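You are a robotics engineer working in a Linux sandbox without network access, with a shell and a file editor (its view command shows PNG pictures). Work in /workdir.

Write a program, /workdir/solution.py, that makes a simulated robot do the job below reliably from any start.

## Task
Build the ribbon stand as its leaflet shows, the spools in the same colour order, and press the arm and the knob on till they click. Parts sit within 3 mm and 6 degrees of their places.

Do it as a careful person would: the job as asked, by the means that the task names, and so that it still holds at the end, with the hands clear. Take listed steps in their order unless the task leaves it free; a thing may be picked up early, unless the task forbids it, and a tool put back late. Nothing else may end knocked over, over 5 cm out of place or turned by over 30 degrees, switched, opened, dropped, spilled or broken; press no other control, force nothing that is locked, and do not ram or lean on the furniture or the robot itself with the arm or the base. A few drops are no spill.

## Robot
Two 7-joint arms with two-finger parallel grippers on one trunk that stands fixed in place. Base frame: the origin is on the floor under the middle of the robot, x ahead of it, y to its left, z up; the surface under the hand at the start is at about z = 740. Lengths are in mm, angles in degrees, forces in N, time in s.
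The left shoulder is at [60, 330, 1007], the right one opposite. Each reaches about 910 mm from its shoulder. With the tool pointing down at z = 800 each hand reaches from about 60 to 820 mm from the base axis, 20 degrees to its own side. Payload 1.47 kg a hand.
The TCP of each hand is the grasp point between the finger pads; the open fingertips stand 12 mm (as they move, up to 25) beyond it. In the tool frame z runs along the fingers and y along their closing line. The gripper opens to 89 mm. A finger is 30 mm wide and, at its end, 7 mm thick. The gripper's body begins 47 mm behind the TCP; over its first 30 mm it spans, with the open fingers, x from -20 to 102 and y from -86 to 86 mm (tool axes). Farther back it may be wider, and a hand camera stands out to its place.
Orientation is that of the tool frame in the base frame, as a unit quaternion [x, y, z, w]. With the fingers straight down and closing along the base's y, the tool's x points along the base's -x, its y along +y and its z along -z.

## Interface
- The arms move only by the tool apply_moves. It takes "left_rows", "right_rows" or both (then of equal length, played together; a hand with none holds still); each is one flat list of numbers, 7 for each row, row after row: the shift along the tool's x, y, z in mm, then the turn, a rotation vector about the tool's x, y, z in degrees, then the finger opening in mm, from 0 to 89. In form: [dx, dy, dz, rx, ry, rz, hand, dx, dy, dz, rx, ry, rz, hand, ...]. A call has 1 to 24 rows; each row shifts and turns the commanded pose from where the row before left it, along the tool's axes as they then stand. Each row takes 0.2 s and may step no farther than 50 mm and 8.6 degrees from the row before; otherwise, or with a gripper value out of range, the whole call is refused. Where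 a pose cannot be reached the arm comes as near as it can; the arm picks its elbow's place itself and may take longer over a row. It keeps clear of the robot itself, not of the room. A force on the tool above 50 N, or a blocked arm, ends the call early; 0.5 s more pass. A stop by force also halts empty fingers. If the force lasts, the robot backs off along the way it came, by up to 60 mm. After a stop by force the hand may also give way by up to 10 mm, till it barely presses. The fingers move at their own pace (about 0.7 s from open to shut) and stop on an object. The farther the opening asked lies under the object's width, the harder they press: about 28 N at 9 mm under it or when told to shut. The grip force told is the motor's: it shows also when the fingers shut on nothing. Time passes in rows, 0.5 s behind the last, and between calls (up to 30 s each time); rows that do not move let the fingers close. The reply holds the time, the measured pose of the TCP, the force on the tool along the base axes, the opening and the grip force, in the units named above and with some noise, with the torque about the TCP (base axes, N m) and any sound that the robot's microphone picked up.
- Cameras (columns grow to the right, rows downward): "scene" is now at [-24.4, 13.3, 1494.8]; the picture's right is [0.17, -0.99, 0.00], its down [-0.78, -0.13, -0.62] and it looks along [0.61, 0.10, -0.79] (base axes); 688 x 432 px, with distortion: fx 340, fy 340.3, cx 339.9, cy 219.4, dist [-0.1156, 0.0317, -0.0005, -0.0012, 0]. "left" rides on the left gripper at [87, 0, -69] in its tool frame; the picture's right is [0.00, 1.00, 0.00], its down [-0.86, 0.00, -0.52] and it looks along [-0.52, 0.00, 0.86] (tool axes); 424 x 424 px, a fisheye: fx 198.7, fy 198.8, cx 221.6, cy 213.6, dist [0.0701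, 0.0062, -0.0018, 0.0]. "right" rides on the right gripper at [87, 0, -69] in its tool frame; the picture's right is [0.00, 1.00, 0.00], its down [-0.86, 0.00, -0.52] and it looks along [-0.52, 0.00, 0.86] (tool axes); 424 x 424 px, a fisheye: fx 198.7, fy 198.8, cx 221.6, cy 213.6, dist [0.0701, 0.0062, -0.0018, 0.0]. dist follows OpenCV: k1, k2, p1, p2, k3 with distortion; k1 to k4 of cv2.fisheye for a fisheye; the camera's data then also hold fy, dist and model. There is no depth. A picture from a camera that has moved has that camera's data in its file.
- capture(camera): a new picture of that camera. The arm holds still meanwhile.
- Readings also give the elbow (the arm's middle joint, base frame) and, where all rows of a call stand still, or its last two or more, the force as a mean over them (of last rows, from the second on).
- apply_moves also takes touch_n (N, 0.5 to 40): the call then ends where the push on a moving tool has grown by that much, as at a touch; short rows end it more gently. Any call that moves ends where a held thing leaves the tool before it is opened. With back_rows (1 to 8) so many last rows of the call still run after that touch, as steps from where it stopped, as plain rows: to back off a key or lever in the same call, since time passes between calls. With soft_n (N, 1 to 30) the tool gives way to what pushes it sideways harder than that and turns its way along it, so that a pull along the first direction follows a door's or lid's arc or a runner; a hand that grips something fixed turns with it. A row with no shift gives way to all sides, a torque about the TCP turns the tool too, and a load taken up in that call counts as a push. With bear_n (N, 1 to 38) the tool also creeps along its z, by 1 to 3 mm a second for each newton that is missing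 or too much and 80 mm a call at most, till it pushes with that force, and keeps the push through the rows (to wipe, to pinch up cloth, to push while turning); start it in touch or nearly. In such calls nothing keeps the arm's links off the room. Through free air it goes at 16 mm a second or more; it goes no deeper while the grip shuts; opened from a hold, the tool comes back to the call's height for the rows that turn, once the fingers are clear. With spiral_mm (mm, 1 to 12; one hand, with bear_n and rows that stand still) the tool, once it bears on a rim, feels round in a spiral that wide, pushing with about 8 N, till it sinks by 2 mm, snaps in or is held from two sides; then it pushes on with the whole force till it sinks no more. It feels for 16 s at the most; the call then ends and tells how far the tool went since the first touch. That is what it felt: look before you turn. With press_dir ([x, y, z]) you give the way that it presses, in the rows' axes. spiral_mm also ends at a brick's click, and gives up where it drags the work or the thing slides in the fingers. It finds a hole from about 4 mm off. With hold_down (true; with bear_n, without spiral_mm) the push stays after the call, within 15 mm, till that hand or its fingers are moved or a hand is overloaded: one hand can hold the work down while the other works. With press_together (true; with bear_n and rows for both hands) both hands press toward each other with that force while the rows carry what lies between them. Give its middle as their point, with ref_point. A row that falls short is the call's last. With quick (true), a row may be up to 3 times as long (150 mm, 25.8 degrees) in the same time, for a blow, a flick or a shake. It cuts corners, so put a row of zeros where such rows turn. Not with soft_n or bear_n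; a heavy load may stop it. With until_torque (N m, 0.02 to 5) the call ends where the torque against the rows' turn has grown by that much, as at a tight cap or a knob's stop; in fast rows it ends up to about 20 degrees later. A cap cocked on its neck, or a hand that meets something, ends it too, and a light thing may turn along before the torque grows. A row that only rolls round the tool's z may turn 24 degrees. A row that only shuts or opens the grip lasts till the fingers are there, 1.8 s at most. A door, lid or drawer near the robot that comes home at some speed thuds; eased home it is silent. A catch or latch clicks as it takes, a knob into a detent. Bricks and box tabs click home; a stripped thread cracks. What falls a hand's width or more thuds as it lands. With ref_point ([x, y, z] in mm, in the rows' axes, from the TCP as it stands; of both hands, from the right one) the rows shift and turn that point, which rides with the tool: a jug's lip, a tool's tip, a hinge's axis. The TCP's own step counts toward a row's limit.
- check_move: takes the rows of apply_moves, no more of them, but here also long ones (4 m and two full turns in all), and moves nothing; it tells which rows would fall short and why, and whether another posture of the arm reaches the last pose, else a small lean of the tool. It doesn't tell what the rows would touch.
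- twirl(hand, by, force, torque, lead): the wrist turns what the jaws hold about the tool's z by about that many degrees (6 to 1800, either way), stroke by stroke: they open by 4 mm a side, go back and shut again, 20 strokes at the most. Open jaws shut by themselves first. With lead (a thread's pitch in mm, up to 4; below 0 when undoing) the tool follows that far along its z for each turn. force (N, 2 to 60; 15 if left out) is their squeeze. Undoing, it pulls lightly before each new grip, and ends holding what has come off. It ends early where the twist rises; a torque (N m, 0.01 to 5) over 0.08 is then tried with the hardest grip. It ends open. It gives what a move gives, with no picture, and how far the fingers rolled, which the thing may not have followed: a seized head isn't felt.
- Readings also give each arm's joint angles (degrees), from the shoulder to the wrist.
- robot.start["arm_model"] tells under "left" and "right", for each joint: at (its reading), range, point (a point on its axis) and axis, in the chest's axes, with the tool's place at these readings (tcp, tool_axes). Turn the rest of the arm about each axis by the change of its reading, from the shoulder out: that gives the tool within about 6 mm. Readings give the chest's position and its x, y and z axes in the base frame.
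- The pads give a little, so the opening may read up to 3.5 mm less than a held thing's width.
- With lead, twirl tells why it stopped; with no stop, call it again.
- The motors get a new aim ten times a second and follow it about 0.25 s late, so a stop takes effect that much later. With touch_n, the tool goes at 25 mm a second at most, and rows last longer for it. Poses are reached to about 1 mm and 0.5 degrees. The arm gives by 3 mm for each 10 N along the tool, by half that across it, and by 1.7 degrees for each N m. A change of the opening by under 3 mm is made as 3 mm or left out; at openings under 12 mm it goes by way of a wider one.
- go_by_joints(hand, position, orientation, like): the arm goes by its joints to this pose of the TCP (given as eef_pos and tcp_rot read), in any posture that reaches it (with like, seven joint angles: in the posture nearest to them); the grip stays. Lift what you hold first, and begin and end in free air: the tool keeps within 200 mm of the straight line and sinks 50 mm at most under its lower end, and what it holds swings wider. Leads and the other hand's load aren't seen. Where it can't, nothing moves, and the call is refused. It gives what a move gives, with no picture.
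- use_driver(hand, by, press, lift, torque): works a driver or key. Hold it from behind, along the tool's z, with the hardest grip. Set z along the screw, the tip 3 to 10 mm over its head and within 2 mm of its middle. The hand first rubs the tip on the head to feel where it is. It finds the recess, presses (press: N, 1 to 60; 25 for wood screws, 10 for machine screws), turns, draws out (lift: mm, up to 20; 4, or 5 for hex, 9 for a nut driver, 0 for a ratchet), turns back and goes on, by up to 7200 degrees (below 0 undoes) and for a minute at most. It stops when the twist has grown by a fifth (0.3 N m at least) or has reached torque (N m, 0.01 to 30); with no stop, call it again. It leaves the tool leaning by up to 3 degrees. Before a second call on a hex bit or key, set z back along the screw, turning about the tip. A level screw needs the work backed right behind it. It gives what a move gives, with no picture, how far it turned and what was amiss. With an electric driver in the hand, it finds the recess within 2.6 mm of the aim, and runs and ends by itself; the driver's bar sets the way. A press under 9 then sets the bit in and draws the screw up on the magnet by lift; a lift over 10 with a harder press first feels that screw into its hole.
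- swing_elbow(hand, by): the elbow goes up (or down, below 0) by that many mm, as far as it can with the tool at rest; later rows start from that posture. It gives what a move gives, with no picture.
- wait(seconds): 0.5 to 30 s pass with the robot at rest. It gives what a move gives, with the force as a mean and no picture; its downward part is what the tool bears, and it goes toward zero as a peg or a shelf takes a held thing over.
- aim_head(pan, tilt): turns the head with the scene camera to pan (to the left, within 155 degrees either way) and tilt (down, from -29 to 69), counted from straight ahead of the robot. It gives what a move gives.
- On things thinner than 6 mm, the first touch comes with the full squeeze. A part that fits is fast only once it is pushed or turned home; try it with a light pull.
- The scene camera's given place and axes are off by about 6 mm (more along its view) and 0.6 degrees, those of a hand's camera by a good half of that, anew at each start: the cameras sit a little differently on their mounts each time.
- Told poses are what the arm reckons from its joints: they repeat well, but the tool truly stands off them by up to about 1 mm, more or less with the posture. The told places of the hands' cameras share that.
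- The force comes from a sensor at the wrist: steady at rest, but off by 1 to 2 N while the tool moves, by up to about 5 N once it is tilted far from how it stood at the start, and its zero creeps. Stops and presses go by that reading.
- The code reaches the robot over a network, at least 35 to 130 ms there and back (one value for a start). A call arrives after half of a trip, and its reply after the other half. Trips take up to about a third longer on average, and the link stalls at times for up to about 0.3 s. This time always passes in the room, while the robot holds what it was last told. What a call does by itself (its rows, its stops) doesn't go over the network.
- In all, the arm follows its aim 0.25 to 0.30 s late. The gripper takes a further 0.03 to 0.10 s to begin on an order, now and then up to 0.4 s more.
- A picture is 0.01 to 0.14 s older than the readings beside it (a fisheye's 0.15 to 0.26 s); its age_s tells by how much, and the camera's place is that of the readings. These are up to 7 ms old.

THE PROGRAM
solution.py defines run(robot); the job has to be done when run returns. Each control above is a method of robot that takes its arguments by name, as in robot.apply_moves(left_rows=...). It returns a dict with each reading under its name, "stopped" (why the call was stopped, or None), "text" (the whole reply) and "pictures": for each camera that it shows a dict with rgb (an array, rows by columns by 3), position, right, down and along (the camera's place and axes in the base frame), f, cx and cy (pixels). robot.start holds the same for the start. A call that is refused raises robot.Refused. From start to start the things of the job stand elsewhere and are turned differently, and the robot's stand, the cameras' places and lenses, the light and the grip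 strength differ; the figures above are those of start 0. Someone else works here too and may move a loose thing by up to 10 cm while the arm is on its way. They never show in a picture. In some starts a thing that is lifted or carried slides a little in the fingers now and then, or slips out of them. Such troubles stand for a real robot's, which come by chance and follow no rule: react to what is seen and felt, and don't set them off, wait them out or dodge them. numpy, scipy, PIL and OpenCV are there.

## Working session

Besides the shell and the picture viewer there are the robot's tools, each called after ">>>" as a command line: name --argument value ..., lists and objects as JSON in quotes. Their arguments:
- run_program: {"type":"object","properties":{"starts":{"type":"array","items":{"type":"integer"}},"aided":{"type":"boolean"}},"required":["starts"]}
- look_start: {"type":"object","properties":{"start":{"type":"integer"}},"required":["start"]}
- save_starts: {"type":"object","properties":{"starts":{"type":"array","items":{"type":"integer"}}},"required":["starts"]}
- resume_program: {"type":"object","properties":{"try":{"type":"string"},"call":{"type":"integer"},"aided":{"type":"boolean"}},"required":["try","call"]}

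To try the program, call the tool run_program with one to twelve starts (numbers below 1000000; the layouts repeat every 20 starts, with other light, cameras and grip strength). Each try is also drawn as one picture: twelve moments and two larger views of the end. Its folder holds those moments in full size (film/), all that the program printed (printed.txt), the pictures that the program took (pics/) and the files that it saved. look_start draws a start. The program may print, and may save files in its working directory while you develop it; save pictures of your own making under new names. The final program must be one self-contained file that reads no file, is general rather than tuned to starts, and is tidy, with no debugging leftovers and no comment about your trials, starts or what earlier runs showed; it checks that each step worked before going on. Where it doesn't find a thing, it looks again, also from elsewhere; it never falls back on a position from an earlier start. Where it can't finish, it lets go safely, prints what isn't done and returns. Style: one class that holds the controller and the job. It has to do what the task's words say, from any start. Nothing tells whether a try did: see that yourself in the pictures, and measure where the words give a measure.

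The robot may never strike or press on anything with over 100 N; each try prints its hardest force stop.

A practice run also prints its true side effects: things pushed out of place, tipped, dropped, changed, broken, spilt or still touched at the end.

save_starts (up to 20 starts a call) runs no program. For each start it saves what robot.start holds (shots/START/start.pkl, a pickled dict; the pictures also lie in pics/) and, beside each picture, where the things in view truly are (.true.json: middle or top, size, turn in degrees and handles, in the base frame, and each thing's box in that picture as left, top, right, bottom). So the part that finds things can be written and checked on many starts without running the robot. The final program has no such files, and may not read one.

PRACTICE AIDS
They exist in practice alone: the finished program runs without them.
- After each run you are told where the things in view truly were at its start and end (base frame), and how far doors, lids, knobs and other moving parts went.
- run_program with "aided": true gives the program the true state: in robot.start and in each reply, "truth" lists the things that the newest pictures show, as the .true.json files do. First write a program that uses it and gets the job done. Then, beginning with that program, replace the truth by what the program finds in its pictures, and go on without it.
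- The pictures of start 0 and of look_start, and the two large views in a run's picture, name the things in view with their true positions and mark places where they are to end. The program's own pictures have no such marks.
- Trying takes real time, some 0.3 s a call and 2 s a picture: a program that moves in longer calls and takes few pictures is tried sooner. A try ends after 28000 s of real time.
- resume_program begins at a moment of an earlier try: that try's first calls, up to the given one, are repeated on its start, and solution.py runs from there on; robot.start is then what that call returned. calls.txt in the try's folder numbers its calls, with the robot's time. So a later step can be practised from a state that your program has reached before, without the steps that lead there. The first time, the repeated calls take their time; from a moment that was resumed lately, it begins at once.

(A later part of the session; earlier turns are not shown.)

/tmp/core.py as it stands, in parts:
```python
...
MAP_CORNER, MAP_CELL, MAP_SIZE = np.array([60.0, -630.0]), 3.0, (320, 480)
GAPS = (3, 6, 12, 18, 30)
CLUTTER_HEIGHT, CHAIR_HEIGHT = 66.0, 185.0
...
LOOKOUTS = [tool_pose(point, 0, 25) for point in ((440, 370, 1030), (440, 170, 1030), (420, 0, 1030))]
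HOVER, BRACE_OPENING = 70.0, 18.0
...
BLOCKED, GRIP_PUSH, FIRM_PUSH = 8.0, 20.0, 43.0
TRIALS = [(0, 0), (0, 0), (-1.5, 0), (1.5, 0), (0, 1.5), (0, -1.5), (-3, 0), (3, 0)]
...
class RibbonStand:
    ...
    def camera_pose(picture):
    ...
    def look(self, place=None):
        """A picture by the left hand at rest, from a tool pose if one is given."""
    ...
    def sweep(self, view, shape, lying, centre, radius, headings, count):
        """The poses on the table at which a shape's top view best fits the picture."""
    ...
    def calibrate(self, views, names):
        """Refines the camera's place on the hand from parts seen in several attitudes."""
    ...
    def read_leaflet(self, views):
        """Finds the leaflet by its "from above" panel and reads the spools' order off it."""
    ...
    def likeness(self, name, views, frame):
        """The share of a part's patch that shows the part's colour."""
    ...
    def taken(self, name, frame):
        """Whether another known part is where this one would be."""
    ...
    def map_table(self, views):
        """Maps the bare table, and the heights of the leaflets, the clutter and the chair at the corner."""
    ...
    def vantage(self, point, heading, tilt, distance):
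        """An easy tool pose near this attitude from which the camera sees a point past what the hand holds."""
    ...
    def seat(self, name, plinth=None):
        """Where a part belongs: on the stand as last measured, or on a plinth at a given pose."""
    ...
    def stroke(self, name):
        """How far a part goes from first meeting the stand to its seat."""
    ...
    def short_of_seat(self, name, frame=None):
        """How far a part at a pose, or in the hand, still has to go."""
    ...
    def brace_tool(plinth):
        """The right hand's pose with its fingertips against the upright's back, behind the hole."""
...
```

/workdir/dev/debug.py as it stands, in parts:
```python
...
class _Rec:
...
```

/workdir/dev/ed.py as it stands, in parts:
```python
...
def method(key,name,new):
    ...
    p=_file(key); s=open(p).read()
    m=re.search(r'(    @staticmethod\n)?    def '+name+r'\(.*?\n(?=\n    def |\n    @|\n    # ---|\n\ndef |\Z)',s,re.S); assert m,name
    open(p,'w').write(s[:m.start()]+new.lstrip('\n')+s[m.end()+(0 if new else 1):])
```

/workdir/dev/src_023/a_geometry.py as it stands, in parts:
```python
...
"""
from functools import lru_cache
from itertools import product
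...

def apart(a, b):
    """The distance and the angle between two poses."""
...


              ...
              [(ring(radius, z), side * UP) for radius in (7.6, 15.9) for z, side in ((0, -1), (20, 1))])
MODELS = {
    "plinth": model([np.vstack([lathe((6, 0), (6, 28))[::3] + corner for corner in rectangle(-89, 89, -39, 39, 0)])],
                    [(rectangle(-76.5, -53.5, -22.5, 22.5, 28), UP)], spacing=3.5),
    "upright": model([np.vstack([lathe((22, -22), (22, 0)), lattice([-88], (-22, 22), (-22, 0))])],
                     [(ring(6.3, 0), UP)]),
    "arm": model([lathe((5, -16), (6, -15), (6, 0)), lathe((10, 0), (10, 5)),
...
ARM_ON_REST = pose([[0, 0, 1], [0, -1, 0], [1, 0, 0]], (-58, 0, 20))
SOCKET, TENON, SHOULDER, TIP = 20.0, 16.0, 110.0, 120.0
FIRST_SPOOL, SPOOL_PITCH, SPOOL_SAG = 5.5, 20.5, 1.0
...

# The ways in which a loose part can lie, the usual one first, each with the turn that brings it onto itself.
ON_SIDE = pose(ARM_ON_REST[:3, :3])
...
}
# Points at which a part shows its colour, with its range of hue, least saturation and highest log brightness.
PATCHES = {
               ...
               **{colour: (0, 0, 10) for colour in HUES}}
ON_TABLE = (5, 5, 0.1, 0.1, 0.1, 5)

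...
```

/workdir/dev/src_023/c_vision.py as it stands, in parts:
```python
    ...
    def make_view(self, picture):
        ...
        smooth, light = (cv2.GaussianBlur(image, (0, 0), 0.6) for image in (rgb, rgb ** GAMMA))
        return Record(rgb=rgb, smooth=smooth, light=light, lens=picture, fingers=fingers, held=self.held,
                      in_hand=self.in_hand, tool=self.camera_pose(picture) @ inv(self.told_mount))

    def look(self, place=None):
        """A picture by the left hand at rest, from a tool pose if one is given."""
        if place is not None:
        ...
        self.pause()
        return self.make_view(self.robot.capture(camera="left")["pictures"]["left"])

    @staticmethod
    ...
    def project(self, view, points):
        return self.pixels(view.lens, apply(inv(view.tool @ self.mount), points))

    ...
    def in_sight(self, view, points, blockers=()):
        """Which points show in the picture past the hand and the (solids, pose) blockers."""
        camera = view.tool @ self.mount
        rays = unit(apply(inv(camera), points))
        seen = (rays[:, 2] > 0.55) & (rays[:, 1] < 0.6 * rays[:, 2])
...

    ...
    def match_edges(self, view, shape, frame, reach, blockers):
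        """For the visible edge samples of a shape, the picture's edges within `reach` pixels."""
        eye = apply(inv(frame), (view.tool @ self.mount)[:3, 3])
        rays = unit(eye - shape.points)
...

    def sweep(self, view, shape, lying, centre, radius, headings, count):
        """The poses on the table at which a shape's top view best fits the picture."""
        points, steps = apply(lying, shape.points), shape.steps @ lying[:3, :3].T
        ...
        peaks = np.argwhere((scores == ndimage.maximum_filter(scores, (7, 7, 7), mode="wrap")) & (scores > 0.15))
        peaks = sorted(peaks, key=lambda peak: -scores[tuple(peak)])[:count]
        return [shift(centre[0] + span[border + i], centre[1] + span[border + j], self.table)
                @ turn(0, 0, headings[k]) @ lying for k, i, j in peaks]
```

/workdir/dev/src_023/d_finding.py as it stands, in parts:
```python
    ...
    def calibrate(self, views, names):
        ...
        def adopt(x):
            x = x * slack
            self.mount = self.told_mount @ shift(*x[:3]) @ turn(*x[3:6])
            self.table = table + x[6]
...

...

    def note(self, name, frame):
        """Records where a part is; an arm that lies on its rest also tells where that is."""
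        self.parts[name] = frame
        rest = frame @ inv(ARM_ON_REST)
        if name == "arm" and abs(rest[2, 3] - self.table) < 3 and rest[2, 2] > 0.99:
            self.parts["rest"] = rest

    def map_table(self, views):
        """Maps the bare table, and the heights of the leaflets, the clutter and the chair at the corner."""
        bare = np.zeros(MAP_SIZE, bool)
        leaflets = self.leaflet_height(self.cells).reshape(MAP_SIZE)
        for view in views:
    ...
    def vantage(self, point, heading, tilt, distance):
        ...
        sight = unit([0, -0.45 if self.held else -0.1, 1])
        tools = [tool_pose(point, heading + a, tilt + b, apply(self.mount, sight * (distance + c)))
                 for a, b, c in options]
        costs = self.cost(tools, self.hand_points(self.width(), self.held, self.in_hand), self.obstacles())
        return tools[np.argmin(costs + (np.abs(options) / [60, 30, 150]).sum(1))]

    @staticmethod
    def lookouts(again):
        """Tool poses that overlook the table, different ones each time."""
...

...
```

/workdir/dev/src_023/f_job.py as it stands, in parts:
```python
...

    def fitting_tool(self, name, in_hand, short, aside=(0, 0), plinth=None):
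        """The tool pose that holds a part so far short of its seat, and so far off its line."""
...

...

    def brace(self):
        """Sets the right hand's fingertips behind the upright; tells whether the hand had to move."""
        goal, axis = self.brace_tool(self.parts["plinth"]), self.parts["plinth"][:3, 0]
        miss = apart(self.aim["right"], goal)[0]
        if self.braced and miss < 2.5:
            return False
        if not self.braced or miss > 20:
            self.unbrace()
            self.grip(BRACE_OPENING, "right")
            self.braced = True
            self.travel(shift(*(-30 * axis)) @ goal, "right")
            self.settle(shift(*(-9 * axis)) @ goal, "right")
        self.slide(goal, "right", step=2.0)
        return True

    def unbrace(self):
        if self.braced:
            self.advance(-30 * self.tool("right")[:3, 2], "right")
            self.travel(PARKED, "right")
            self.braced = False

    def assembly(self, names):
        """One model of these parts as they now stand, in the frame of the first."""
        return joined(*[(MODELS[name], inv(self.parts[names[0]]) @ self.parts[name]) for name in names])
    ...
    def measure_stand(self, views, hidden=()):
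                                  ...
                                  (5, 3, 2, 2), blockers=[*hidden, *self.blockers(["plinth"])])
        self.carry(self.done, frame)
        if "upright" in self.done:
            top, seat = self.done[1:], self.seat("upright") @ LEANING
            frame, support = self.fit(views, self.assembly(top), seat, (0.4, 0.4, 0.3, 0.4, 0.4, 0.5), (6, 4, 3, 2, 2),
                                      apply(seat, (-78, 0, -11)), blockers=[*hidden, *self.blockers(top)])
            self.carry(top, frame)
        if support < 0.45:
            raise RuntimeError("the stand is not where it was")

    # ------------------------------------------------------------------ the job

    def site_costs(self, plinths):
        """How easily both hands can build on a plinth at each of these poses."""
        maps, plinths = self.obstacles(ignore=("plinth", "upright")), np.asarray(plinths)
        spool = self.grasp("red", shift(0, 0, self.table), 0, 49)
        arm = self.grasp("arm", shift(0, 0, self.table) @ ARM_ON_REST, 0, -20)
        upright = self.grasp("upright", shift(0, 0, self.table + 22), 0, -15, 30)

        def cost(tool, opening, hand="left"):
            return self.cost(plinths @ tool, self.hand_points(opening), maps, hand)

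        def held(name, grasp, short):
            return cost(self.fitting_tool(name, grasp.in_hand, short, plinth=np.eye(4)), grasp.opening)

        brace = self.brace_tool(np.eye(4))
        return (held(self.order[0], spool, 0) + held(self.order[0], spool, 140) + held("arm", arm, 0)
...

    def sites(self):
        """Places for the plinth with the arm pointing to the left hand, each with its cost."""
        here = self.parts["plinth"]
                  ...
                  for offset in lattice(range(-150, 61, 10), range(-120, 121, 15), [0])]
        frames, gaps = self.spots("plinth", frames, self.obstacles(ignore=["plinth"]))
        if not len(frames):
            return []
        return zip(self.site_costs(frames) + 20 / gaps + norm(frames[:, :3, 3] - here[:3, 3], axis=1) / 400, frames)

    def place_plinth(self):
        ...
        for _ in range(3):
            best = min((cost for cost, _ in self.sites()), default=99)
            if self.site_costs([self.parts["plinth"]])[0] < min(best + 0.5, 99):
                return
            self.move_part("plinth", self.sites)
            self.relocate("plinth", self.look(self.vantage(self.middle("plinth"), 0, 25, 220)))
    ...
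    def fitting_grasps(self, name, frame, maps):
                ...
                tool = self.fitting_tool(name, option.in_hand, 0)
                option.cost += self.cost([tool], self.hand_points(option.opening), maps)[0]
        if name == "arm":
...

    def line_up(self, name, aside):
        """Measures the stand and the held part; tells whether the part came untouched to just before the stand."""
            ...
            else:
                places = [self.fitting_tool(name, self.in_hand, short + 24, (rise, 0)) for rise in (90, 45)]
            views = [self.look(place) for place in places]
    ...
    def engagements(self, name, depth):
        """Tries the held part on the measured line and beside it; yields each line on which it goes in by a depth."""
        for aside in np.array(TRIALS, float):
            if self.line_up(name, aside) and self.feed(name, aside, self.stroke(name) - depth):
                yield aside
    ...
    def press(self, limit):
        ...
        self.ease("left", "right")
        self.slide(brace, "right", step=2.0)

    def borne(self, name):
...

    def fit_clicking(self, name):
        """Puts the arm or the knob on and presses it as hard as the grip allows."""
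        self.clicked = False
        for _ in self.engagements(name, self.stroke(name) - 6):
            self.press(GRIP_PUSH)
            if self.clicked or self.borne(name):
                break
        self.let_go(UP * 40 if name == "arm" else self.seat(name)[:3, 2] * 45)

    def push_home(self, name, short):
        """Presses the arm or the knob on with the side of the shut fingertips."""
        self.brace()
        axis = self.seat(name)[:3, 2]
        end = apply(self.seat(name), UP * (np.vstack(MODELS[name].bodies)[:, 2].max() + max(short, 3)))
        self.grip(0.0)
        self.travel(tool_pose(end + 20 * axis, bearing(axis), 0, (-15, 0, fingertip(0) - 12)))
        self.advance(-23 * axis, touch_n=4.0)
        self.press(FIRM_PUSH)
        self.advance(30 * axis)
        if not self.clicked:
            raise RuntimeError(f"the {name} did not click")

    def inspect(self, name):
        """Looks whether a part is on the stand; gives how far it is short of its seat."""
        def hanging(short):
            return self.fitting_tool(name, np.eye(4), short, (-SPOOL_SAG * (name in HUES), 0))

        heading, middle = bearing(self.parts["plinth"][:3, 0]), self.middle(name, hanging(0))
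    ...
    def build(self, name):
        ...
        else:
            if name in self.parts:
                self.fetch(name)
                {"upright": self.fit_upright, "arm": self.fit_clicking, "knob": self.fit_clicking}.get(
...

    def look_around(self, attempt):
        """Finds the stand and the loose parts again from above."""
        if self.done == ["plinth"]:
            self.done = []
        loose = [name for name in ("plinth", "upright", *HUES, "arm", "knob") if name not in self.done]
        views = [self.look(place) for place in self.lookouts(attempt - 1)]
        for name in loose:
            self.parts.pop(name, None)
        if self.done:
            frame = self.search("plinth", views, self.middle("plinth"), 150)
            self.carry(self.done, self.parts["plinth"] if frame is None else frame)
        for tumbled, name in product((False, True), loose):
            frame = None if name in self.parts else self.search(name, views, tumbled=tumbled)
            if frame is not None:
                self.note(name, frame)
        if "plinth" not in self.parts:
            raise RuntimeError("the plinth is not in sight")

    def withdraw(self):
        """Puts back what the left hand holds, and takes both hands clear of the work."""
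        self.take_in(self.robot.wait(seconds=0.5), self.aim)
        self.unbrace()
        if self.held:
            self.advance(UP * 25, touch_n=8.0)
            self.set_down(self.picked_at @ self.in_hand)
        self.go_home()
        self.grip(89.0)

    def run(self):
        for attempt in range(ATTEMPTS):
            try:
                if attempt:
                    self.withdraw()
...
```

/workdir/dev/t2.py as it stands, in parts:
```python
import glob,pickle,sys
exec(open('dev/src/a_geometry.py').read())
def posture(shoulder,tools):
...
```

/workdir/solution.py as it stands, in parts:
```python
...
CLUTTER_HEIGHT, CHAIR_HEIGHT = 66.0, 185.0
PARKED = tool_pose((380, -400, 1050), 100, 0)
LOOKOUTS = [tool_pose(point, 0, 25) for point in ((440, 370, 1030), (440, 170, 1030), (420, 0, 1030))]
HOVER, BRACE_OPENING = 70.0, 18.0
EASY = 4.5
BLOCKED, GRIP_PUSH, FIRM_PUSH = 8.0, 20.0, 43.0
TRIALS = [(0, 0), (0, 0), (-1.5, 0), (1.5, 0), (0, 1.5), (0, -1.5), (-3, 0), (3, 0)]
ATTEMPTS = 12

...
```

```bash
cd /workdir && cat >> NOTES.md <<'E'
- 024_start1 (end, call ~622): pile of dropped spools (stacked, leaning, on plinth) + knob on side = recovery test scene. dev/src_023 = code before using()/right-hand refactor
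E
python3 - <<'E'
import sys; sys.path.insert(0,'dev')
from ed import *
# ---------------- a
sub('a','from functools import','from contextlib import contextmanager\nfrom functools import')
sub('a','''    "upright": model([np.vstack([lathe((22, -22), (22, 0)), lattice([-88], (-22, 22), (-22, 0))])],
                     [(ring(6.3, 0), UP)]),''','''    "upright": model([np.vstack([lathe((22, -22), (22, 0)), lattice([-88], (-22, 22), (-22, 0))])], HOLE.outlines),''')
sub('a','MODELS = {','HOLE = model([], [(ring(6.3, 0), UP)])\nMODELS = {')
sub('a','SOCKET, TENON, SHOULDER, TIP = 20.0, 16.0, 110.0, 120.0','SOCKET, TENON, COLLAR, SHOULDER, TIP, KNOB = 20.0, 16.0, 5.0, 110.0, 120.0, 20.0')
s=open('dev/src/a_geometry.py').read(); a=s.index('# The ways in which a loose'); b=s.index('# Points at which a part')
sub('a',s[a:b],'''# The ways in which a loose part can lie on the table, the usual one first.
ON_SIDE = pose(ARM_ON_REST[:3, :3])
LYING = {
    "plinth": [np.eye(4)],
    "upright": [shift(33, 0, 22), shift(11, 0, 88) @ ON_SIDE, shift(33, -11, 22) @ turn(90, 0, 0)],
    "arm": [ARM_ON_REST, shift(-52, 0, 10.2) @ turn(0, 2.2, 0) @ ON_SIDE],
    "knob": [np.eye(4), shift(-9, 0, 13) @ ON_SIDE, shift(0, 0, 20) @ turn(180, 0, 0)],
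    **{colour: [np.eye(4), shift(-10, 0, 28) @ ON_SIDE, shift(-6, 0, 16) @ turn(0, 35, 0)] for colour in HUES},
}
LEVEL = 0.99
''')
sub('a','ON_TABLE = (5, 5, 0.1, 0.1, 0.1, 5)','ON_TABLE, TUMBLED = (5, 5, 0.1, 0.1, 0.1, 5), (5, 5, 6, 15, 15, 5)')
sub('a','''PARKED = tool_pose((380, -400, 1050), 100, 0)
''','')
sub('a','HOVER, BRACE_OPENING =','HOMES = {"left": LOOKOUTS[0], "right": tool_pose((380, -400, 1050), 100, 0)}\nSIDES = {"left": 1, "right": -1}\nHOVER, BRACE_OPENING =')
sub('a','8.0, 20.0, 43.0','8.0, 12.0, 43.0')
sub('a','ATTEMPTS = 12','ATTEMPTS = 16')
E
cat > dev/src/b_motion.py <<'E'


class RibbonStand:
    """The controller and the job. A step that goes wrong raises RuntimeError."""

    def __init__(self, robot):
        self.robot = robot
        self.state = robot.start
        self.hand = "left"
        self.opening = {hand: 89.0 for hand in SIDES}
        self.aim = {hand: self.tool(hand) for hand in SIDES}
        self.shoulder = {hand: np.add(robot.start["chest position"], robot.start["arm_model"][hand]["point"][0])
                         for hand in SIDES}
        self.told_mount = {hand: inv(self.tool(hand)) @ self.camera_pose(robot.start["pictures"][hand])
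                           for hand in SIDES}
        self.mount = dict(self.told_mount)
        self.table = 740.0
        self.cells = lattice(*(MAP_CORNER[k] + MAP_CELL * np.arange(MAP_SIZE[k]) for k in (0, 1)), [self.table])
        self.surroundings = np.full(MAP_SIZE, CHAIR_HEIGHT, np.float32)
        self.bare = np.zeros(MAP_SIZE, bool)
        self.leaflet = None
        self.parts = {}
        self.order = []
        self.steps = []
        self.done = []
        self.held = None
        self.holder = "left"
        self.in_hand = None
        self.held_width = 0.0
        self.picked_at = None
        self.allowance = 0.0
        self.braced = False
        self.clicked = False

    # ------------------------------------------------------------------ moving

    @contextmanager
    def using(self, hand):
        """Makes a hand the one that moves and looks."""
        before, self.hand = self.hand, hand
        try:
            yield
        finally:
            self.hand = before

    def tool(self, hand=None):
        hand = hand or self.hand
        return pose(Rotation.from_quat(self.state[f"{hand}_tcp_rot"]).as_matrix(), self.state[f"{hand}_eef_pos"])

    def width(self):
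        return self.state[f"{self.hand}_width"]

    def joints(self):
        return self.state[f"{self.hand}_joint angles"]

    def force(self):
        return np.array(self.state.get(f"{self.hand}_mean force", self.state[f"{self.hand}_ft_force"]))

    def rows(self, hand, path):
        steps = inv([self.aim[hand], *path[:-1]]) @ np.array(path)
        return [float(value) for step in steps for value in (*step[:3, 3], *turn_of(step), self.opening[hand])]

    def take_in(self, reply, halted=()):
        """Adopts a reply's readings; the aims of halted hands are where these now stand."""
        self.state = reply
        self.aim.update({hand: self.tool(hand) for hand in halted})
        self.clicked |= "snap" in str(reply.get("heard"))
        if self.held and reply[f"{self.holder}_width"] < 0.7 * self.held_width:
            name, self.held = self.held, None
            del self.parts[name]
            raise RuntimeError(f"the {name} slipped out of the fingers")

    def play(self, paths, **options):
        """Moves the hands through their lists of poses; tells whether they got to the end."""
        for first in range(0, max(map(len, paths.values())), 24):
            pieces = {hand: path[first:first + 24] for hand, path in paths.items()}
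            reply = self.robot.apply_moves(**{f"{hand}_rows": self.rows(hand, piece) for hand, piece in pieces.items()},
                                           **options)
            self.aim.update({hand: piece[-1] for hand, piece in pieces.items()})
            self.take_in(reply, paths if reply["stopped"] else ())
            if reply["stopped"]:
                return False
        return True

    def pause(self):
        self.take_in(self.robot.wait(seconds=0.5))

    def grip(self, opening):
        if opening != self.opening[self.hand]:
            self.opening[self.hand] = opening
            self.play({self.hand: [self.aim[self.hand]]})

    def slide(self, goal, step=20.0, **options):
        """Moves the hand in a straight line; tells whether nothing stopped it."""
        start = self.aim[self.hand]
        distance, angle = apart(start, goal)
        count = int(max(distance / step, angle / 6)) + 1
        return self.play({self.hand: [blend(start, goal, (k + 1) / count) for k in range(count)]}, **options)

    def approach(self, goal, touch):
        """Moves the held part to a tool pose unless it touches; a mere jolt in the fingers does not count."""
        return any(self.slide(goal, touch_n=touch) for _ in range(2))

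    def advance(self, way, **options):
        return self.slide(shift(*way) @ self.aim[self.hand], **options)

    def settle(self, goal):
        """Brings the hand in free air exactly onto a nearby pose, and corrects its reckoned aim by the readings."""
        at_rest = self.force()
        for _ in range(4):
            if not self.slide(goal, step=12.0) or norm(self.force() - at_rest) > BLOCKED:
                raise RuntimeError(f"the {self.hand} hand met something")
            distance, angle = apart(self.tool(), goal)
            self.aim[self.hand] = blend(goal, self.tool(), 1.0 if distance > 1.6 or angle > 0.7 else 0.3)
            if distance < 0.8 and angle < 0.3:
                break

    def travel(self, goal):
        """Moves the hand to a pose by the best way that keeps clear of all known things."""
        path = next(filter(self.reachable, self.routes(goal)[:10]), None)
        if path is None:
            raise RuntimeError(f"the {self.hand} hand found no way to {goal[:3, 3].round()}")
        for piece in np.array_split(path, len(path) // 8 + 1):
            self.raise_elbow()
            if not self.play({self.hand: piece}):
                raise RuntimeError(f"the {self.hand} hand met something on its way")
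        distance, angle = apart(self.tool(), goal)
        if distance > 12 or angle > 5:
            raise RuntimeError(f"the {self.hand} hand fell short of {goal[:3, 3].round()}")
        self.settle(goal)

    def raise_elbow(self):
        """Swings an elbow that has sunk to the side back up, away from the furniture."""
        if abs(np.prod(np.sin(np.radians(self.joints()[1:3])))) > 0.5:
            self.take_in(self.robot.swing_elbow(hand=self.hand, by=150.0), [self.hand])

    def reachable(self, path):
        picks = np.unique(np.linspace(0, len(path) - 1, 24).round().astype(int))
        reply = self.robot.check_move(**{f"{self.hand}_rows": self.rows(self.hand, np.array(path)[picks])})
        return not any("would fall short" in key for key in reply)

    def go_home(self):
        """Lifts the hand and brings its arm into an easy posture above the table."""
        self.advance(UP * max(0.0, self.table + 170 - self.tool()[2, 3]), touch_n=12.0)
        try:
            self.travel(HOMES[self.hand])
        except RuntimeError:
            home = tool_pose((430, 330 * SIDES[self.hand], 1130), 0, 0)
            self.advance((home[:3, 3] - self.tool()[:3, 3]) * [0.3, 0.3, 1])
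            self.take_in(self.robot.go_by_joints(
                hand=self.hand, position=home[:3, 3].tolist(), like=[0, -20, 0, 110, 0, 90, 0],
                orientation=Rotation.from_matrix(home[:3, :3]).as_quat().tolist()), [self.hand])

    # ------------------------------------------------------------------ planning

    @staticmethod
    def cell_of(points):
        index = ((np.asarray(points)[..., :2] - MAP_CORNER) / MAP_CELL + 0.5).astype(np.int32)
        return np.clip(index[..., 0], 0, MAP_SIZE[0] - 1), np.clip(index[..., 1], 0, MAP_SIZE[1] - 1)

    @staticmethod
    def widen(image, radius):
        size = 2 * round(radius / MAP_CELL) + 1
        return cv2.dilate(image.astype(np.float32), cv2.getStructuringElement(cv2.MORPH_ELLIPSE, (size, size)))

    def footprint(self, points):
        corners = cv2.convexHull(np.column_stack(self.cell_of(points)[::-1]))
        return cv2.fillConvexPoly(np.zeros(MAP_SIZE, np.uint8), corners, 1) > 0

    def obstacles(self, *ignore):
        """Maps of the heights over the table that the hand must clear, widened by each of the gaps."""
        heights = self.surroundings.copy()
        bodies = [apply(frame, body) for name, frame in self.parts.items() if name not in (*ignore, self.held)
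                  for body in MODELS[name].bodies]
        if self.hand == "left" and self.braced:
            bodies += [apply(self.tool("right"), body) for body in hand_bodies(self.opening["right"])]
        for body in bodies:
            heights = np.maximum(heights, self.footprint(body) * (body[:, 2].max() - self.table))
        heights[heights <= 0] = -99
        return np.stack([self.widen(heights, gap) for gap in (0, *GAPS)], -1)

    def strain(self, tools):
        """How awkward tool poses are for the arm with its elbow up, and where its wrist then is."""
        def angle(a, b, about):
            return np.abs(np.degrees(np.arctan2((np.cross(a, b) * about).sum(1), (a * b).sum(1))))

        x, z = tools[:, :3, 0], tools[:, :3, 2]
        flange = tools[:, :3, 3] - 247 * z - self.shoulder[self.hand]
        offset = unit(flange * [1, 1, 0])
        for _ in range(8):
            wrist = flange - 76 * offset
            span, out = norm(wrist, axis=1), unit(wrist * [1, 1, 0])
            fold = np.arccos(np.clip((span ** 2 + 351 ** 2 - 298 ** 2) / (2 * span * 351), -1, 1))
            pitch = (np.arcsin(wrist[:, 2] / span) - fold - np.radians(12.75))[:, None]
            forearm = out * np.cos(pitch) + UP * np.sin(pitch)
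            hinge = unit(np.cross(forearm, z))
            offset = unit(offset + np.cross(z, hinge))
        loads = np.maximum(0, [(span - 560) / 80, (250 - norm(wrist[:, :2], axis=1)) / 100,
                               (angle(np.cross(UP, out), hinge, forearm) - 70) / 65,
                               (45 - angle(forearm, z, hinge)) / 27, (angle(x, offset, z) - 115) / 55])
        return (loads ** 2).sum(0) + 100 * (loads > 1).any(0), wrist + self.shoulder[self.hand]

    def hand_points(self):
        """Points all over the hand and what it holds, in the tool frame."""
        points = hand_skin(round(self.width()))
        return np.vstack([points, apply(self.in_hand, MODELS[self.held].skin)]) if self.held else points

    def gap(self, points, maps):
        """For each set of points, its least distance from the obstacles; below 0 where it hits one."""
        height = points[..., 2] - self.table
        over = height[..., None] - maps[self.cell_of(points)]
        return np.where(height.min(-1) < 0.5, -1, np.maximum(over, (-1, 0.5, *GAPS[:-1])).min((-1, -2)).clip(max=30))

    def rate(self, tools, points, maps):
        """The strain of tool poses and the gaps that they leave."""
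        strain, wrists = self.strain(np.asarray(tools))
        return strain, np.minimum(self.gap(apply_each(tools, points), maps), self.gap(wrists[:, None] + WRIST, maps))

    def cost(self, tools, points, maps):
        """Below 100 for tool poses that can be taken; the lower, the easier and roomier."""
        strain, gap = self.rate(tools, points, maps)
        return strain + np.where(gap > 0, 8 / (np.abs(gap) + 1), 100)

    def courses(self, first, last):
        """Lists of stops (x, y, z, heading, tilt): straight, over the top, and low with the tilt left to the end."""
        yield np.array([first, last])
        easy = self.shoulder[self.hand][:2] * [1, 0.7] + [400, 0]
        for rise, pull, lean in product((0, 40, 90, 150, 220), (0, 0.4, 0.8), (1, 0)):
            stops = np.array([first, first, last, last])
            stops[1:3, 2] = max(first[2], last[2]) + rise
            stops[1:3, :2] += pull * (easy - stops[1:3, :2])
            stops[1:3, 4] *= lean
            yield stops
        for rise, back, share in product((0, 20) if self.held else (), (20, 70, 120, 180), (0, 0.25, 0.5)):
            stops = np.array([first, first, last, last])
            stops[1:3, 2] = first[2] + rise
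            stops[2, :2] -= back * np.sign(last[4]) * turn(0, 0, last[3])[:2, 0]
            stops[2, 4] = first[4] + share * (last[4] - first[4])
            yield stops

    def hazard(self, path, maps):
        """How badly the held part would fall along a path: from high up, on edge and rolling, or onto other things."""
        middles = path[:, :3] @ self.in_hand @ [*MODELS[self.held].middle, 1]
        tipped = norm(np.cross(path[1:, 2, :3], path[0, 2, :3]), axis=1)
        sideways = np.abs((np.diff(middles, axis=0) * path[1:, :3, 1]).sum(1))
        falls = (middles[1:, 2] - self.table) / 100 * (0.3 + tipped * (1 + sideways / 8))
        return 0.15 * falls.sum() + 0.1 * (maps[self.cell_of(middles)][:, -2] > 0).sum()

    def routes(self, goal):
        """Clear ways from the hand's pose to a goal, the best first."""
        start, points, maps = self.aim[self.hand], self.hand_points(), self.obstacles()
        first, last = (np.r_[tool[:3, 3], tool_angles(tool)] for tool in (start, goal))
        spin, stride = wrap(last[3] - first[3]), 20 if self.held else 30
        found = []
        for winding in (spin, spin - np.copysign(360, spin)):
            last[3] = first[3] + winding
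            for stops in self.courses(first, last):
                pace = np.cumsum([0, *norm(np.diff(stops, axis=0) / [stride, stride, stride, 6.5, 6.5], axis=1)])
                marks = np.linspace(0, pace[-1], int(pace[-1]) + 2)
                states = np.column_stack([np.interp(marks, pace, column) for column in stops.T])
                path = np.array([start, *(tool_pose(s[:3], s[3], s[4]) for s in states), goal])
                if not self.unwound(path):
                    continue
                strain, gap = self.rate(path, points, maps)
                wanted = np.minimum(18, np.minimum(gap[0] + 4 * marks, gap[-1] + 4 * marks[::-1]))
                tight, leaving = np.maximum(wanted - gap[1:-1], 0).max(), np.cumprod(strain >= 100).sum()
                if (gap[2:-1] > 0).all() and (strain[min(leaving, 12):] < 100).all():
                    if len(stops) == 2 and pace[-1] < 8 and not tight and strain.max() < strain[[0, -1]].max() + 0.2:
                        return [path]
                    found.append((pace[-1] / 25 + strain[leaving:].max(initial=0) + tight / 3
                                  + (self.hazard(path, maps) if self.held else 0), path))
        return [path for _, path in sorted(found, key=lambda entry: entry[0])]

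    def unwound(self, path):
        """Whether a path keeps the hand's roll away from the last joint's stops."""
        out = path[:, :3, 3] - self.shoulder[self.hand]
        roll = np.degrees(np.unwrap(np.arctan2(path[:, 1, 1], path[:, 0, 1]) - np.arctan2(out[:, 1], out[:, 0]))) + 90
        roll += 360 * round((self.joints()[6] * SIDES[self.hand] - roll[0]) / 360)
        return abs(roll[-1]) < 180
E
python3 - <<'E'
import sys; sys.path.insert(0,'dev')
from ed import *
sub('a','def apart(a, b):','''def apply_each(frames, points):
    frames = np.asarray(frames)
    return points @ frames[:, :3, :3].transpose(0, 2, 1) + frames[:, None, :3, 3]


def apart(a, b):''')
# ---------------- c
sub('c','''fingers=fingers, held=self.held,
                      in_hand=self.in_hand, tool=self.camera_pose(picture) @ inv(self.told_mount))''','''fingers=fingers, hand=self.hand,
                      tool=self.camera_pose(picture) @ inv(self.told_mount[self.hand]),
                      held=self.held, in_hand=self.in_hand)''')
sub('c','A picture by the left hand at rest','A picture by the hand at rest')
sub('c','''self.robot.capture(camera="left")["pictures"]["left"])
''','''self.robot.capture(camera=self.hand)["pictures"][self.hand])

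    def camera(self, view):
        return view.tool @ self.mount[view.hand]
''')
sub('c','inv(view.tool @ self.mount), points','inv(self.camera(view)), points')
sub('c','camera = view.tool @ self.mount\n','camera = self.camera(view)\n')
sub('c','(view.tool @ self.mount)[:3, 3]','self.camera(view)[:3, 3]')
sub('c','''"""The poses on the table at which a shape's top view best fits the picture."""''','''"""The poses on the table at which a shape's top view best fits the picture, each with its score."""''')
sub('c','''        return [shift(centre[0] + span[border + i], centre[1] + span[border + j], self.table)
                @ turn(0, 0, headings[k]) @ lying for k, i, j in peaks]''','''        return [(scores[k, i, j], shift(centre[0] + span[border + i], centre[1] + span[border + j], self.table)
                 @ turn(0, 0, headings[k]) @ lying) for k, i, j in peaks]''')
sub('c','centre, radius, headings, count):','centre, radius, headings):')
sub('c','[:count]','[:40]')
# ---------------- d
sub('d','self.mount = self.told_mount @ shift','self.mount[self.hand] = self.told_mount[self.hand] @ shift')
method('d','search','''
    def shape(self, name, frame):
        """The model of a part together with what goes with it: its rest, or all that is built."""
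        if name == "arm" and self.on_rest(frame):
            return ARM_WITH_REST
        return self.assembly(self.done) if name in self.done else MODELS[name]

    def guesses(self, name, views, ways, centre=None, radius=260):
        """Rough poses of a part that lies in one of these ways; without a centre, all across the table."""
        found = []
        for lying, view in product(ways, views):
            around = (self.leaflet[0, 3] - 140, view.tool[1, 3]) if centre is None else centre
            headings = [0] if name in (*HUES, "knob") and abs(lying[2, 2]) > LEVEL else range(0, 360, 5)
            shape = self.shape(name, shift(0, 0, self.table) @ lying)
            found += [(score * (self.likeness(name, views, frame) - 0.4), frame)
                      for score, frame in self.sweep(view, shape, lying, around, radius, headings)
                      if not self.taken(name, frame)]
        return [frame for score, frame in sorted(found, key=lambda entry: -entry[0])[:8 * len(views)] if score > 0]

    def best_fit(self, name, views, guesses, slacks=(ON_TABLE,), least=0.4):
        """The pose near the guesses that the pictures bear out best, or None; a later slack must do clearly better."""
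        best = None
        for (k, slack), guess in product(enumerate(slacks), guesses):
            frame, support = self.fit(views, self.shape(name, guess), guess, slack,
                                      blockers=self.blockers(self.done if name in self.done else []))
            support = support * min(1, 0.3 + self.likeness(name, views, frame)) - 0.06 * k
            if support > least:
                best, least = frame, support
        return best

    def on_rest(self, arm):
        rest = arm @ inv(ARM_ON_REST)
        return abs(rest[2, 3] - self.table) < 3 and rest[2, 2] > LEVEL

    def turn_over(self, name):
        """Records that a part faces the other way."""
        self.parts[name] = self.parts[name] @ shift(0, 0, 2 * MODELS[name].middle[2]) @ turn(180, 0, 0)
''')
method('d','note','''
    def note(self, name, frame):
        """Records where a part is; an arm that lies on its rest also tells where that is."""
        if frame is None:
            raise RuntimeError(f"the {name} is not in sight")
        self.parts[name] = frame
        if name in HUES and frame[2, 2] < 0:
            self.turn_over(name)
        if name == "arm" and self.on_rest(frame):
            self.parts["rest"] = frame @ inv(ARM_ON_REST)
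''')
sub('d','apply(self.mount, sight','apply(self.mount[self.hand], sight')
sub('d','self.hand_points(self.width(), self.held, self.in_hand)','self.hand_points()')
method('d','survey','''
    def close_views(self, point):
        """Pictures of a place in three quite different attitudes."""
        return [self.look(self.vantage(point, heading * SIDES[self.hand], tilt, 210))
                for heading, tilt in ((80, 35), (60, -5), (-100, 45))]

    def survey(self, again):
        """Reads the leaflet, finds the parts, calibrates the camera and maps the table."""
        with self.using("right"):
            self.travel(HOMES["right"])
        self.parts, self.mount = {}, dict(self.told_mount)
        views = [self.look(place) for place in self.lookouts(again)]
        self.read_leaflet(views[:3])
        for name in PARTS:
            self.note(name, self.best_fit(name, views, self.guesses(name, views, LYING[name][:1])))
        self.map_table(views)
        views += self.close_views(np.mean([self.middle(name) for name in ("upright", *HUES)], 0))
        self.calibrate(views, ["plinth", "upright", *HUES])
        for name in ("arm", "knob"):
            self.note(name, self.best_fit(name, views, [self.parts[name]], least=0.3))
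        self.read_leaflet(views[:3])
        self.map_table(views)

    def recover(self, name, views):
        """Looks for a part that has fallen or been moved: on the table, on other things or leaning on them."""
        flat = LYING[name][name == "arm"]
        ways, slacks = [*LYING[name], shift(0, 0, 20) @ flat, shift(0, 0, 28) @ flat], (ON_TABLE, TUMBLED)
        frame = self.best_fit(name, views, self.guesses(name, views, ways), slacks, 0.3)
        if frame is not None:
            views = self.close_views(self.middle(name, frame))
            frame = self.best_fit(name, views, [frame, *self.guesses(name, views, ways, self.middle(name, frame), 30)],
                                  slacks)
        if frame is not None:
            self.note(name, frame)

    def find_hole(self):
        """Looks which face of the loose upright has the hole."""
        if self.parts["upright"][:3, 2] @ (self.shoulder["left"] + 900 * UP - self.middle("upright")) < 0:
            self.turn_over("upright")
        frame = self.parts["upright"]
        heading, tilt = (0, 25) if frame[2, 2] > 0.7 else (bearing(-frame[:3, 2]), 65)
        view = self.look(self.vantage(frame[:3, 3], heading, tilt, 160))
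        if self.fit([view], HOLE, frame, (1, 1, 1, 0.1, 0.1, 0.1), (3, 2, 2))[1] < 0.35:
            self.turn_over("upright")
''')
method('d','lookouts','''
    @staticmethod
    def lookouts(again):
        """Tool poses that overlook the table, different and more of them when it is done again."""
        places = LOOKOUTS + [tool_pose((400, y, 1030), -60, 10) for y in (100, 330) if again]
        return [shift(60 * (again % 3), -40 * (again % 2), 15 * (again % 4)) @ place for place in places]
''')
sub('a','HOLE = model','PARTS = ("plinth", "upright", *HUES, "arm", "knob")\nHOLE = model')
E
cat > dev/src/e_handling.py <<'E'

    # ------------------------------------------------------------------ picking and placing

    @staticmethod
    def squared(name, in_hand):
        """A part's pose in the tool frame once the shut fingers have centred and squared it."""
        centre = apply(in_hand, GRIP_POINTS[name]) * [1, 0, 1]
        if name not in ("plinth", "upright"):
            in_hand = in_hand @ turn(0, 0, bearing(-in_hand[2, :2] if abs(in_hand[2, 2]) < LEVEL else in_hand[0, :2]))
        across = in_hand[:3, np.abs(in_hand[1, :3]).argmax()]
        rotation = turn(*np.degrees(np.cross(across * np.sign(across[1]), (0, 1, 0)))) @ pose(in_hand[:3, :3])
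        return shift(*centre) @ rotation @ shift(*np.negative(GRIP_POINTS[name]))

    def grasp(self, name, frame, side, tilt, along=0.0):
        """The grasp of a part at a pose; `side` is the camera's heading, counted from the part's length."""
        if name == "plinth":
            heading, width = bearing(frame[:3, 0]), 18.5
        elif name == "upright":
            heading, width = bearing(frame[:3, 2 * (frame[2, 0] > 0.7)]), 22 if abs(frame[2, 1]) > 0.7 else 44
        else:
            heading, width = bearing(frame[:3, 2]) * (abs(frame[2, 2]) < LEVEL), {"arm": 12, "knob": 26}.get(name, 56)
        length = frame if name == "upright" else turn(0, 0, heading + side)
        point = apply(frame, GRIP_POINTS[name]) + along * length[:3, 0]
        bottom = apply(frame, np.vstack(MODELS[name].bodies))[:, 2].min()
        point[2] = max(point[2] - 13, 2.5 + (bottom if bottom > self.table + 15 else self.table))
        corner = (-15 * np.sign(tilt), 0, fingertip(width))
        tool = tool_pose(point, heading + side, tilt, corner if abs(tilt) > 35 else (0, 0, corner[2] - 7))
        tool[2, 3] += point[2] - apply(tool, corner)[2]
        return Record(tool=tool, in_hand=self.squared(name, inv(tool) @ frame), width=width,
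                      opening=round(width + (13 if name == "plinth" else 18)), choice=(side, tilt, along))

    def grasps(self, name, frame, choices, maps):
        """Those of the chosen grasps that the hand can take, the best first."""
        options = [self.grasp(name, frame, *choice) for choice in choices]
        if options:
            points = hand_skin(options[0].opening)
            costs = sum(self.cost([shift(0, 0, rise) @ option.tool for option in options], points, maps)
                        for rise in (0, HOVER))
            for option, cost in zip(options, costs):
                option.cost = cost
        return sorted((option for option in options if option.cost < 100), key=lambda option: option.cost)

    @staticmethod
    def fitting_choices(name, frame):
        """The grasps with which a part that lies so can go onto the stand."""
        if name == "arm":
            return [(0, -20), (0, -5)] if abs(frame[2, 2]) < 0.1 else []
        if name == "upright" and frame[2, 0] > LEVEL:
            return [(180, 30, 40), (0, -25, 40)]
        if frame[2, 2] < LEVEL:
            return []
        if name == "upright":
            return [(0, -15, 30), (0, -22, 30), (180, 58, 36), (180, 45, 36)]
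        return list(product(range(-180, 180, 10), [49]))

    @staticmethod
    def moving_choices(name, frame):
        """The grasps with which a part can be set down elsewhere, or another way up."""
        if name == "plinth":
            return list(product((-90, 90), (0, 15)))
        if name == "upright" or abs(frame[2, 2]) < LEVEL:
            return list(product((0, 180), (-20, -10, 0, 15, 30, 45), (0, 30) if name == "upright" else (0, 9, -9)))
        return list(product(range(-180, 180, 15), (-20, 0, 25, 60), (0, 9)))

    def pick(self, name, choose):
        """Picks a part up with the first grasp that `choose` gives, looking at the part again on the way."""
        for _ in range(6):
            grasp = next(iter(choose()), None)
            if grasp is None:
                break
            self.grip(grasp.opening)
            view = self.look(shift(0, 0, HOVER) @ grasp.tool)
            if self.relocate(name, view) > 5:
                continue
            tool = self.grasp(name, self.parts[name], *grasp.choice).tool
            self.settle(shift(0, 0, 32) @ tool)
            if self.slide(shift(0, 0, 1) @ tool, touch_n=5.0):
                self.settle(tool)
                frame, support = self.fit([self.look()], MODELS[name], self.parts[name], (2, 2, 0.3, 0.1, 0.1, 1))
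                if support > 0.3 and norm(self.middle(name, frame) - self.middle(name)) < 4:
                    self.grip(0.0)
                    self.pause()
                    if -4 < self.width() - grasp.width < 2:
                        self.take(name, frame)
                        return grasp
                    self.grip(grasp.opening)
            self.slide(shift(0, 0, HOVER) @ tool)
        raise RuntimeError(f"the {name} could not be picked up")

    def take(self, name, frame):
        """Records a part as held and lifts it; one that lies under the stand's arm is drawn out first."""
        self.held, self.holder, self.held_width, self.picked_at = name, self.hand, self.width(), self.tool()
        self.in_hand = self.squared(name, inv(self.tool()) @ frame)
        self.in_hand = self.fit([self.look()], MODELS[name], self.in_hand, (1, 0.4, 1, 0.3, 0.3, 0.3),
                                (3, 2, 2), apply(self.in_hand, GRIP_POINTS[name]), in_hand=True)[0]
        if "arm" in self.done and self.gap(apply(frame, MODELS[name].skin) + 50 * UP, self.obstacles()) < 1:
            out = self.parts["plinth"][:3, 0]
            self.advance(UP * 5)
            self.advance(out * np.clip((self.seat("knob") - frame)[:3, 3] @ out + 50, 0, 130), touch_n=8.0)
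        self.advance(UP * 14, step=7.0)

    def relocate(self, name, view):
        """Finds a part again in a close picture; gives how far it is from where it was."""
        before, middle = self.parts[name], self.middle(name)
        frame, support = self.fit([view], MODELS[name], before, ON_TABLE, blockers=self.blockers([name]))
        if support < 0.55 or self.likeness(name, [view], frame) < 0.6:
            lying = shift(*-middle[:2], -self.table) @ before
            frame = self.best_fit(name, [view], [frame, *self.guesses(name, [view], [lying], middle, 130)])
        self.note(name, frame)
        return norm(apply(frame, GRIP_POINTS[name]) - apply(before, GRIP_POINTS[name])) + between(
            *(f[:3, 0 if name in ("plinth", "upright") else 2] for f in (frame, before)))

    def measure_held(self, views):
        """Measures how the held part sits in the fingers now, in case it has slid."""
        def fit(change, slack, reaches):
            return self.fit(views, MODELS[self.held], shift(*pivot) @ change @ shift(*-pivot) @ self.in_hand,
                            (slack, 0.4, slack, 0.3, slack, 0.3), reaches, pivot, in_hand=True)

        pivot = UP * (fingertip(self.width()) - 10)
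        same, support = fit(np.eye(4), 0.7, (3, 2, 2))
        slid, better = max((fit(shift(*way) @ turn(0, spin, 0), 5, (9, 6, 4, 3, 2, 2))
                            for way in [(0, 0, 0), *ring(9, 0, 6)[:, [0, 2, 1]]]
                            for spin in ((-10, 0, 10) if self.held in ("upright", "arm") else [0])),
                           key=lambda result: result[1])
        self.in_hand = slid if better > support + 0.06 else same

    def let_go(self, retreat):
        name, self.held = self.held, None
        self.note(name, self.tool() @ self.in_hand)
        self.grip(min(89.0, self.held_width + 13))
        self.advance(retreat)

    def set_down(self, tool):
        """Carries the held part to where the table bears it at about this tool pose, and leaves it there."""
        self.travel(shift(0, 0, 14) @ tool)
        self.approach(shift(0, 0, 0.3) @ tool, 7.0)
        self.let_go(UP * 45)

    def spots(self, name, frames, maps):
        """Those of the poses at which a part would lie free on the bare table, each with its gap."""
        frames, points = np.array(frames), apply_each(frames, MODELS[name].skin)
        points[..., 2] = self.table + 1
        on_table = self.bare[self.cell_of(points)].all(1)
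        gaps = self.gap(points[on_table], maps + 99 * (maps > 0))
        return frames[on_table][gaps >= 6], gaps[gaps >= 6]

    def moves(self, name, targets):
        """Grasps that can bring a part to one of the (cost, pose) targets, each with its goal, the best first."""
        if not targets:
            return []
        maps, (costs, frames) = self.obstacles(name, "rest" * (name == "arm")), map(np.array, zip(*targets))
        options = self.grasps(name, self.parts[name], self.moving_choices(name, self.parts[name]), maps)
        for grasp in options:
            tools, points = frames @ inv(grasp.in_hand), hand_skin(grasp.opening)
            drops = np.clip(self.table + 2 - apply_each(tools, points)[..., 2].min(1), 0, 12)
            tools[:, 2, 3] += drops
            totals = costs + self.cost(tools, points, maps) + drops / 6 + 100 * (np.abs(tools[:, 2, 1]) > 0.1)
            grasp.cost, grasp.goal = grasp.cost + totals.min() + 0.3 * bool(grasp.choice[2]), tools[totals.argmin()]
        return sorted((option for option in options if option.cost < 100), key=lambda option: option.cost)

    def move_part(self, name, targets):
        """Moves a part to one of the (cost, pose) targets; with the right hand where the left cannot."""
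        if self.moves(name, targets):
            self.set_down(self.pick(name, lambda: self.moves(name, targets)).goal)
            return
        self.go_home()
        with self.using("right"):
            if not self.moves(name, targets):
                raise RuntimeError(f"there is no way to move the {name}")
            self.grip(89.0)
            self.calibrate(self.close_views(self.middle("plinth")), ["plinth"])
            self.set_down(self.pick(name, lambda: self.moves(name, targets)).goal)
            self.go_home()
E
python3 - <<'E'
import sys; sys.path.insert(0,'dev')
from ed import *
method('f','brace','''
    def brace(self):
        """Sets the right hand's fingertips behind the upright; tells whether the hand had to move."""
        goal, axis = self.brace_tool(self.parts["plinth"]), self.parts["plinth"][:3, 0]
        miss = apart(self.aim["right"], goal)[0]
        if self.braced and miss < 2.5:
            return False
        with self.using("right"):
            if not self.braced or miss > 20:
                self.unbrace()
                self.grip(BRACE_OPENING)
                self.braced = True
                self.travel(shift(*(-30 * axis)) @ goal)
                self.settle(shift(*(-9 * axis)) @ goal)
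            self.slide(goal, step=2.0)
        return True
''')
method('f','unbrace','''
    def unbrace(self):
        if self.braced:
            with self.using("right"):
                self.advance(-30 * self.tool()[:3, 2])
                self.go_home()
            self.braced = False
''')
sub('f','''        self.carry(self.done, frame)
        if "upright" in self.done:''','''        if support < 0.4:
            raise RuntimeError("the stand is not where it was")
        self.carry(self.done, frame)
        if "upright" in self.done:''')
sub('f','''            frame, support = self.fit(views, self.assembly(top), seat, (0.4, 0.4, 0.3, 0.4, 0.4, 0.5), (6, 4, 3, 2, 2),
                                      apply(seat, (-78, 0, -11)), blockers=[*hidden, *self.blockers(top)])
            self.carry(top, frame)
        if support < 0.45:
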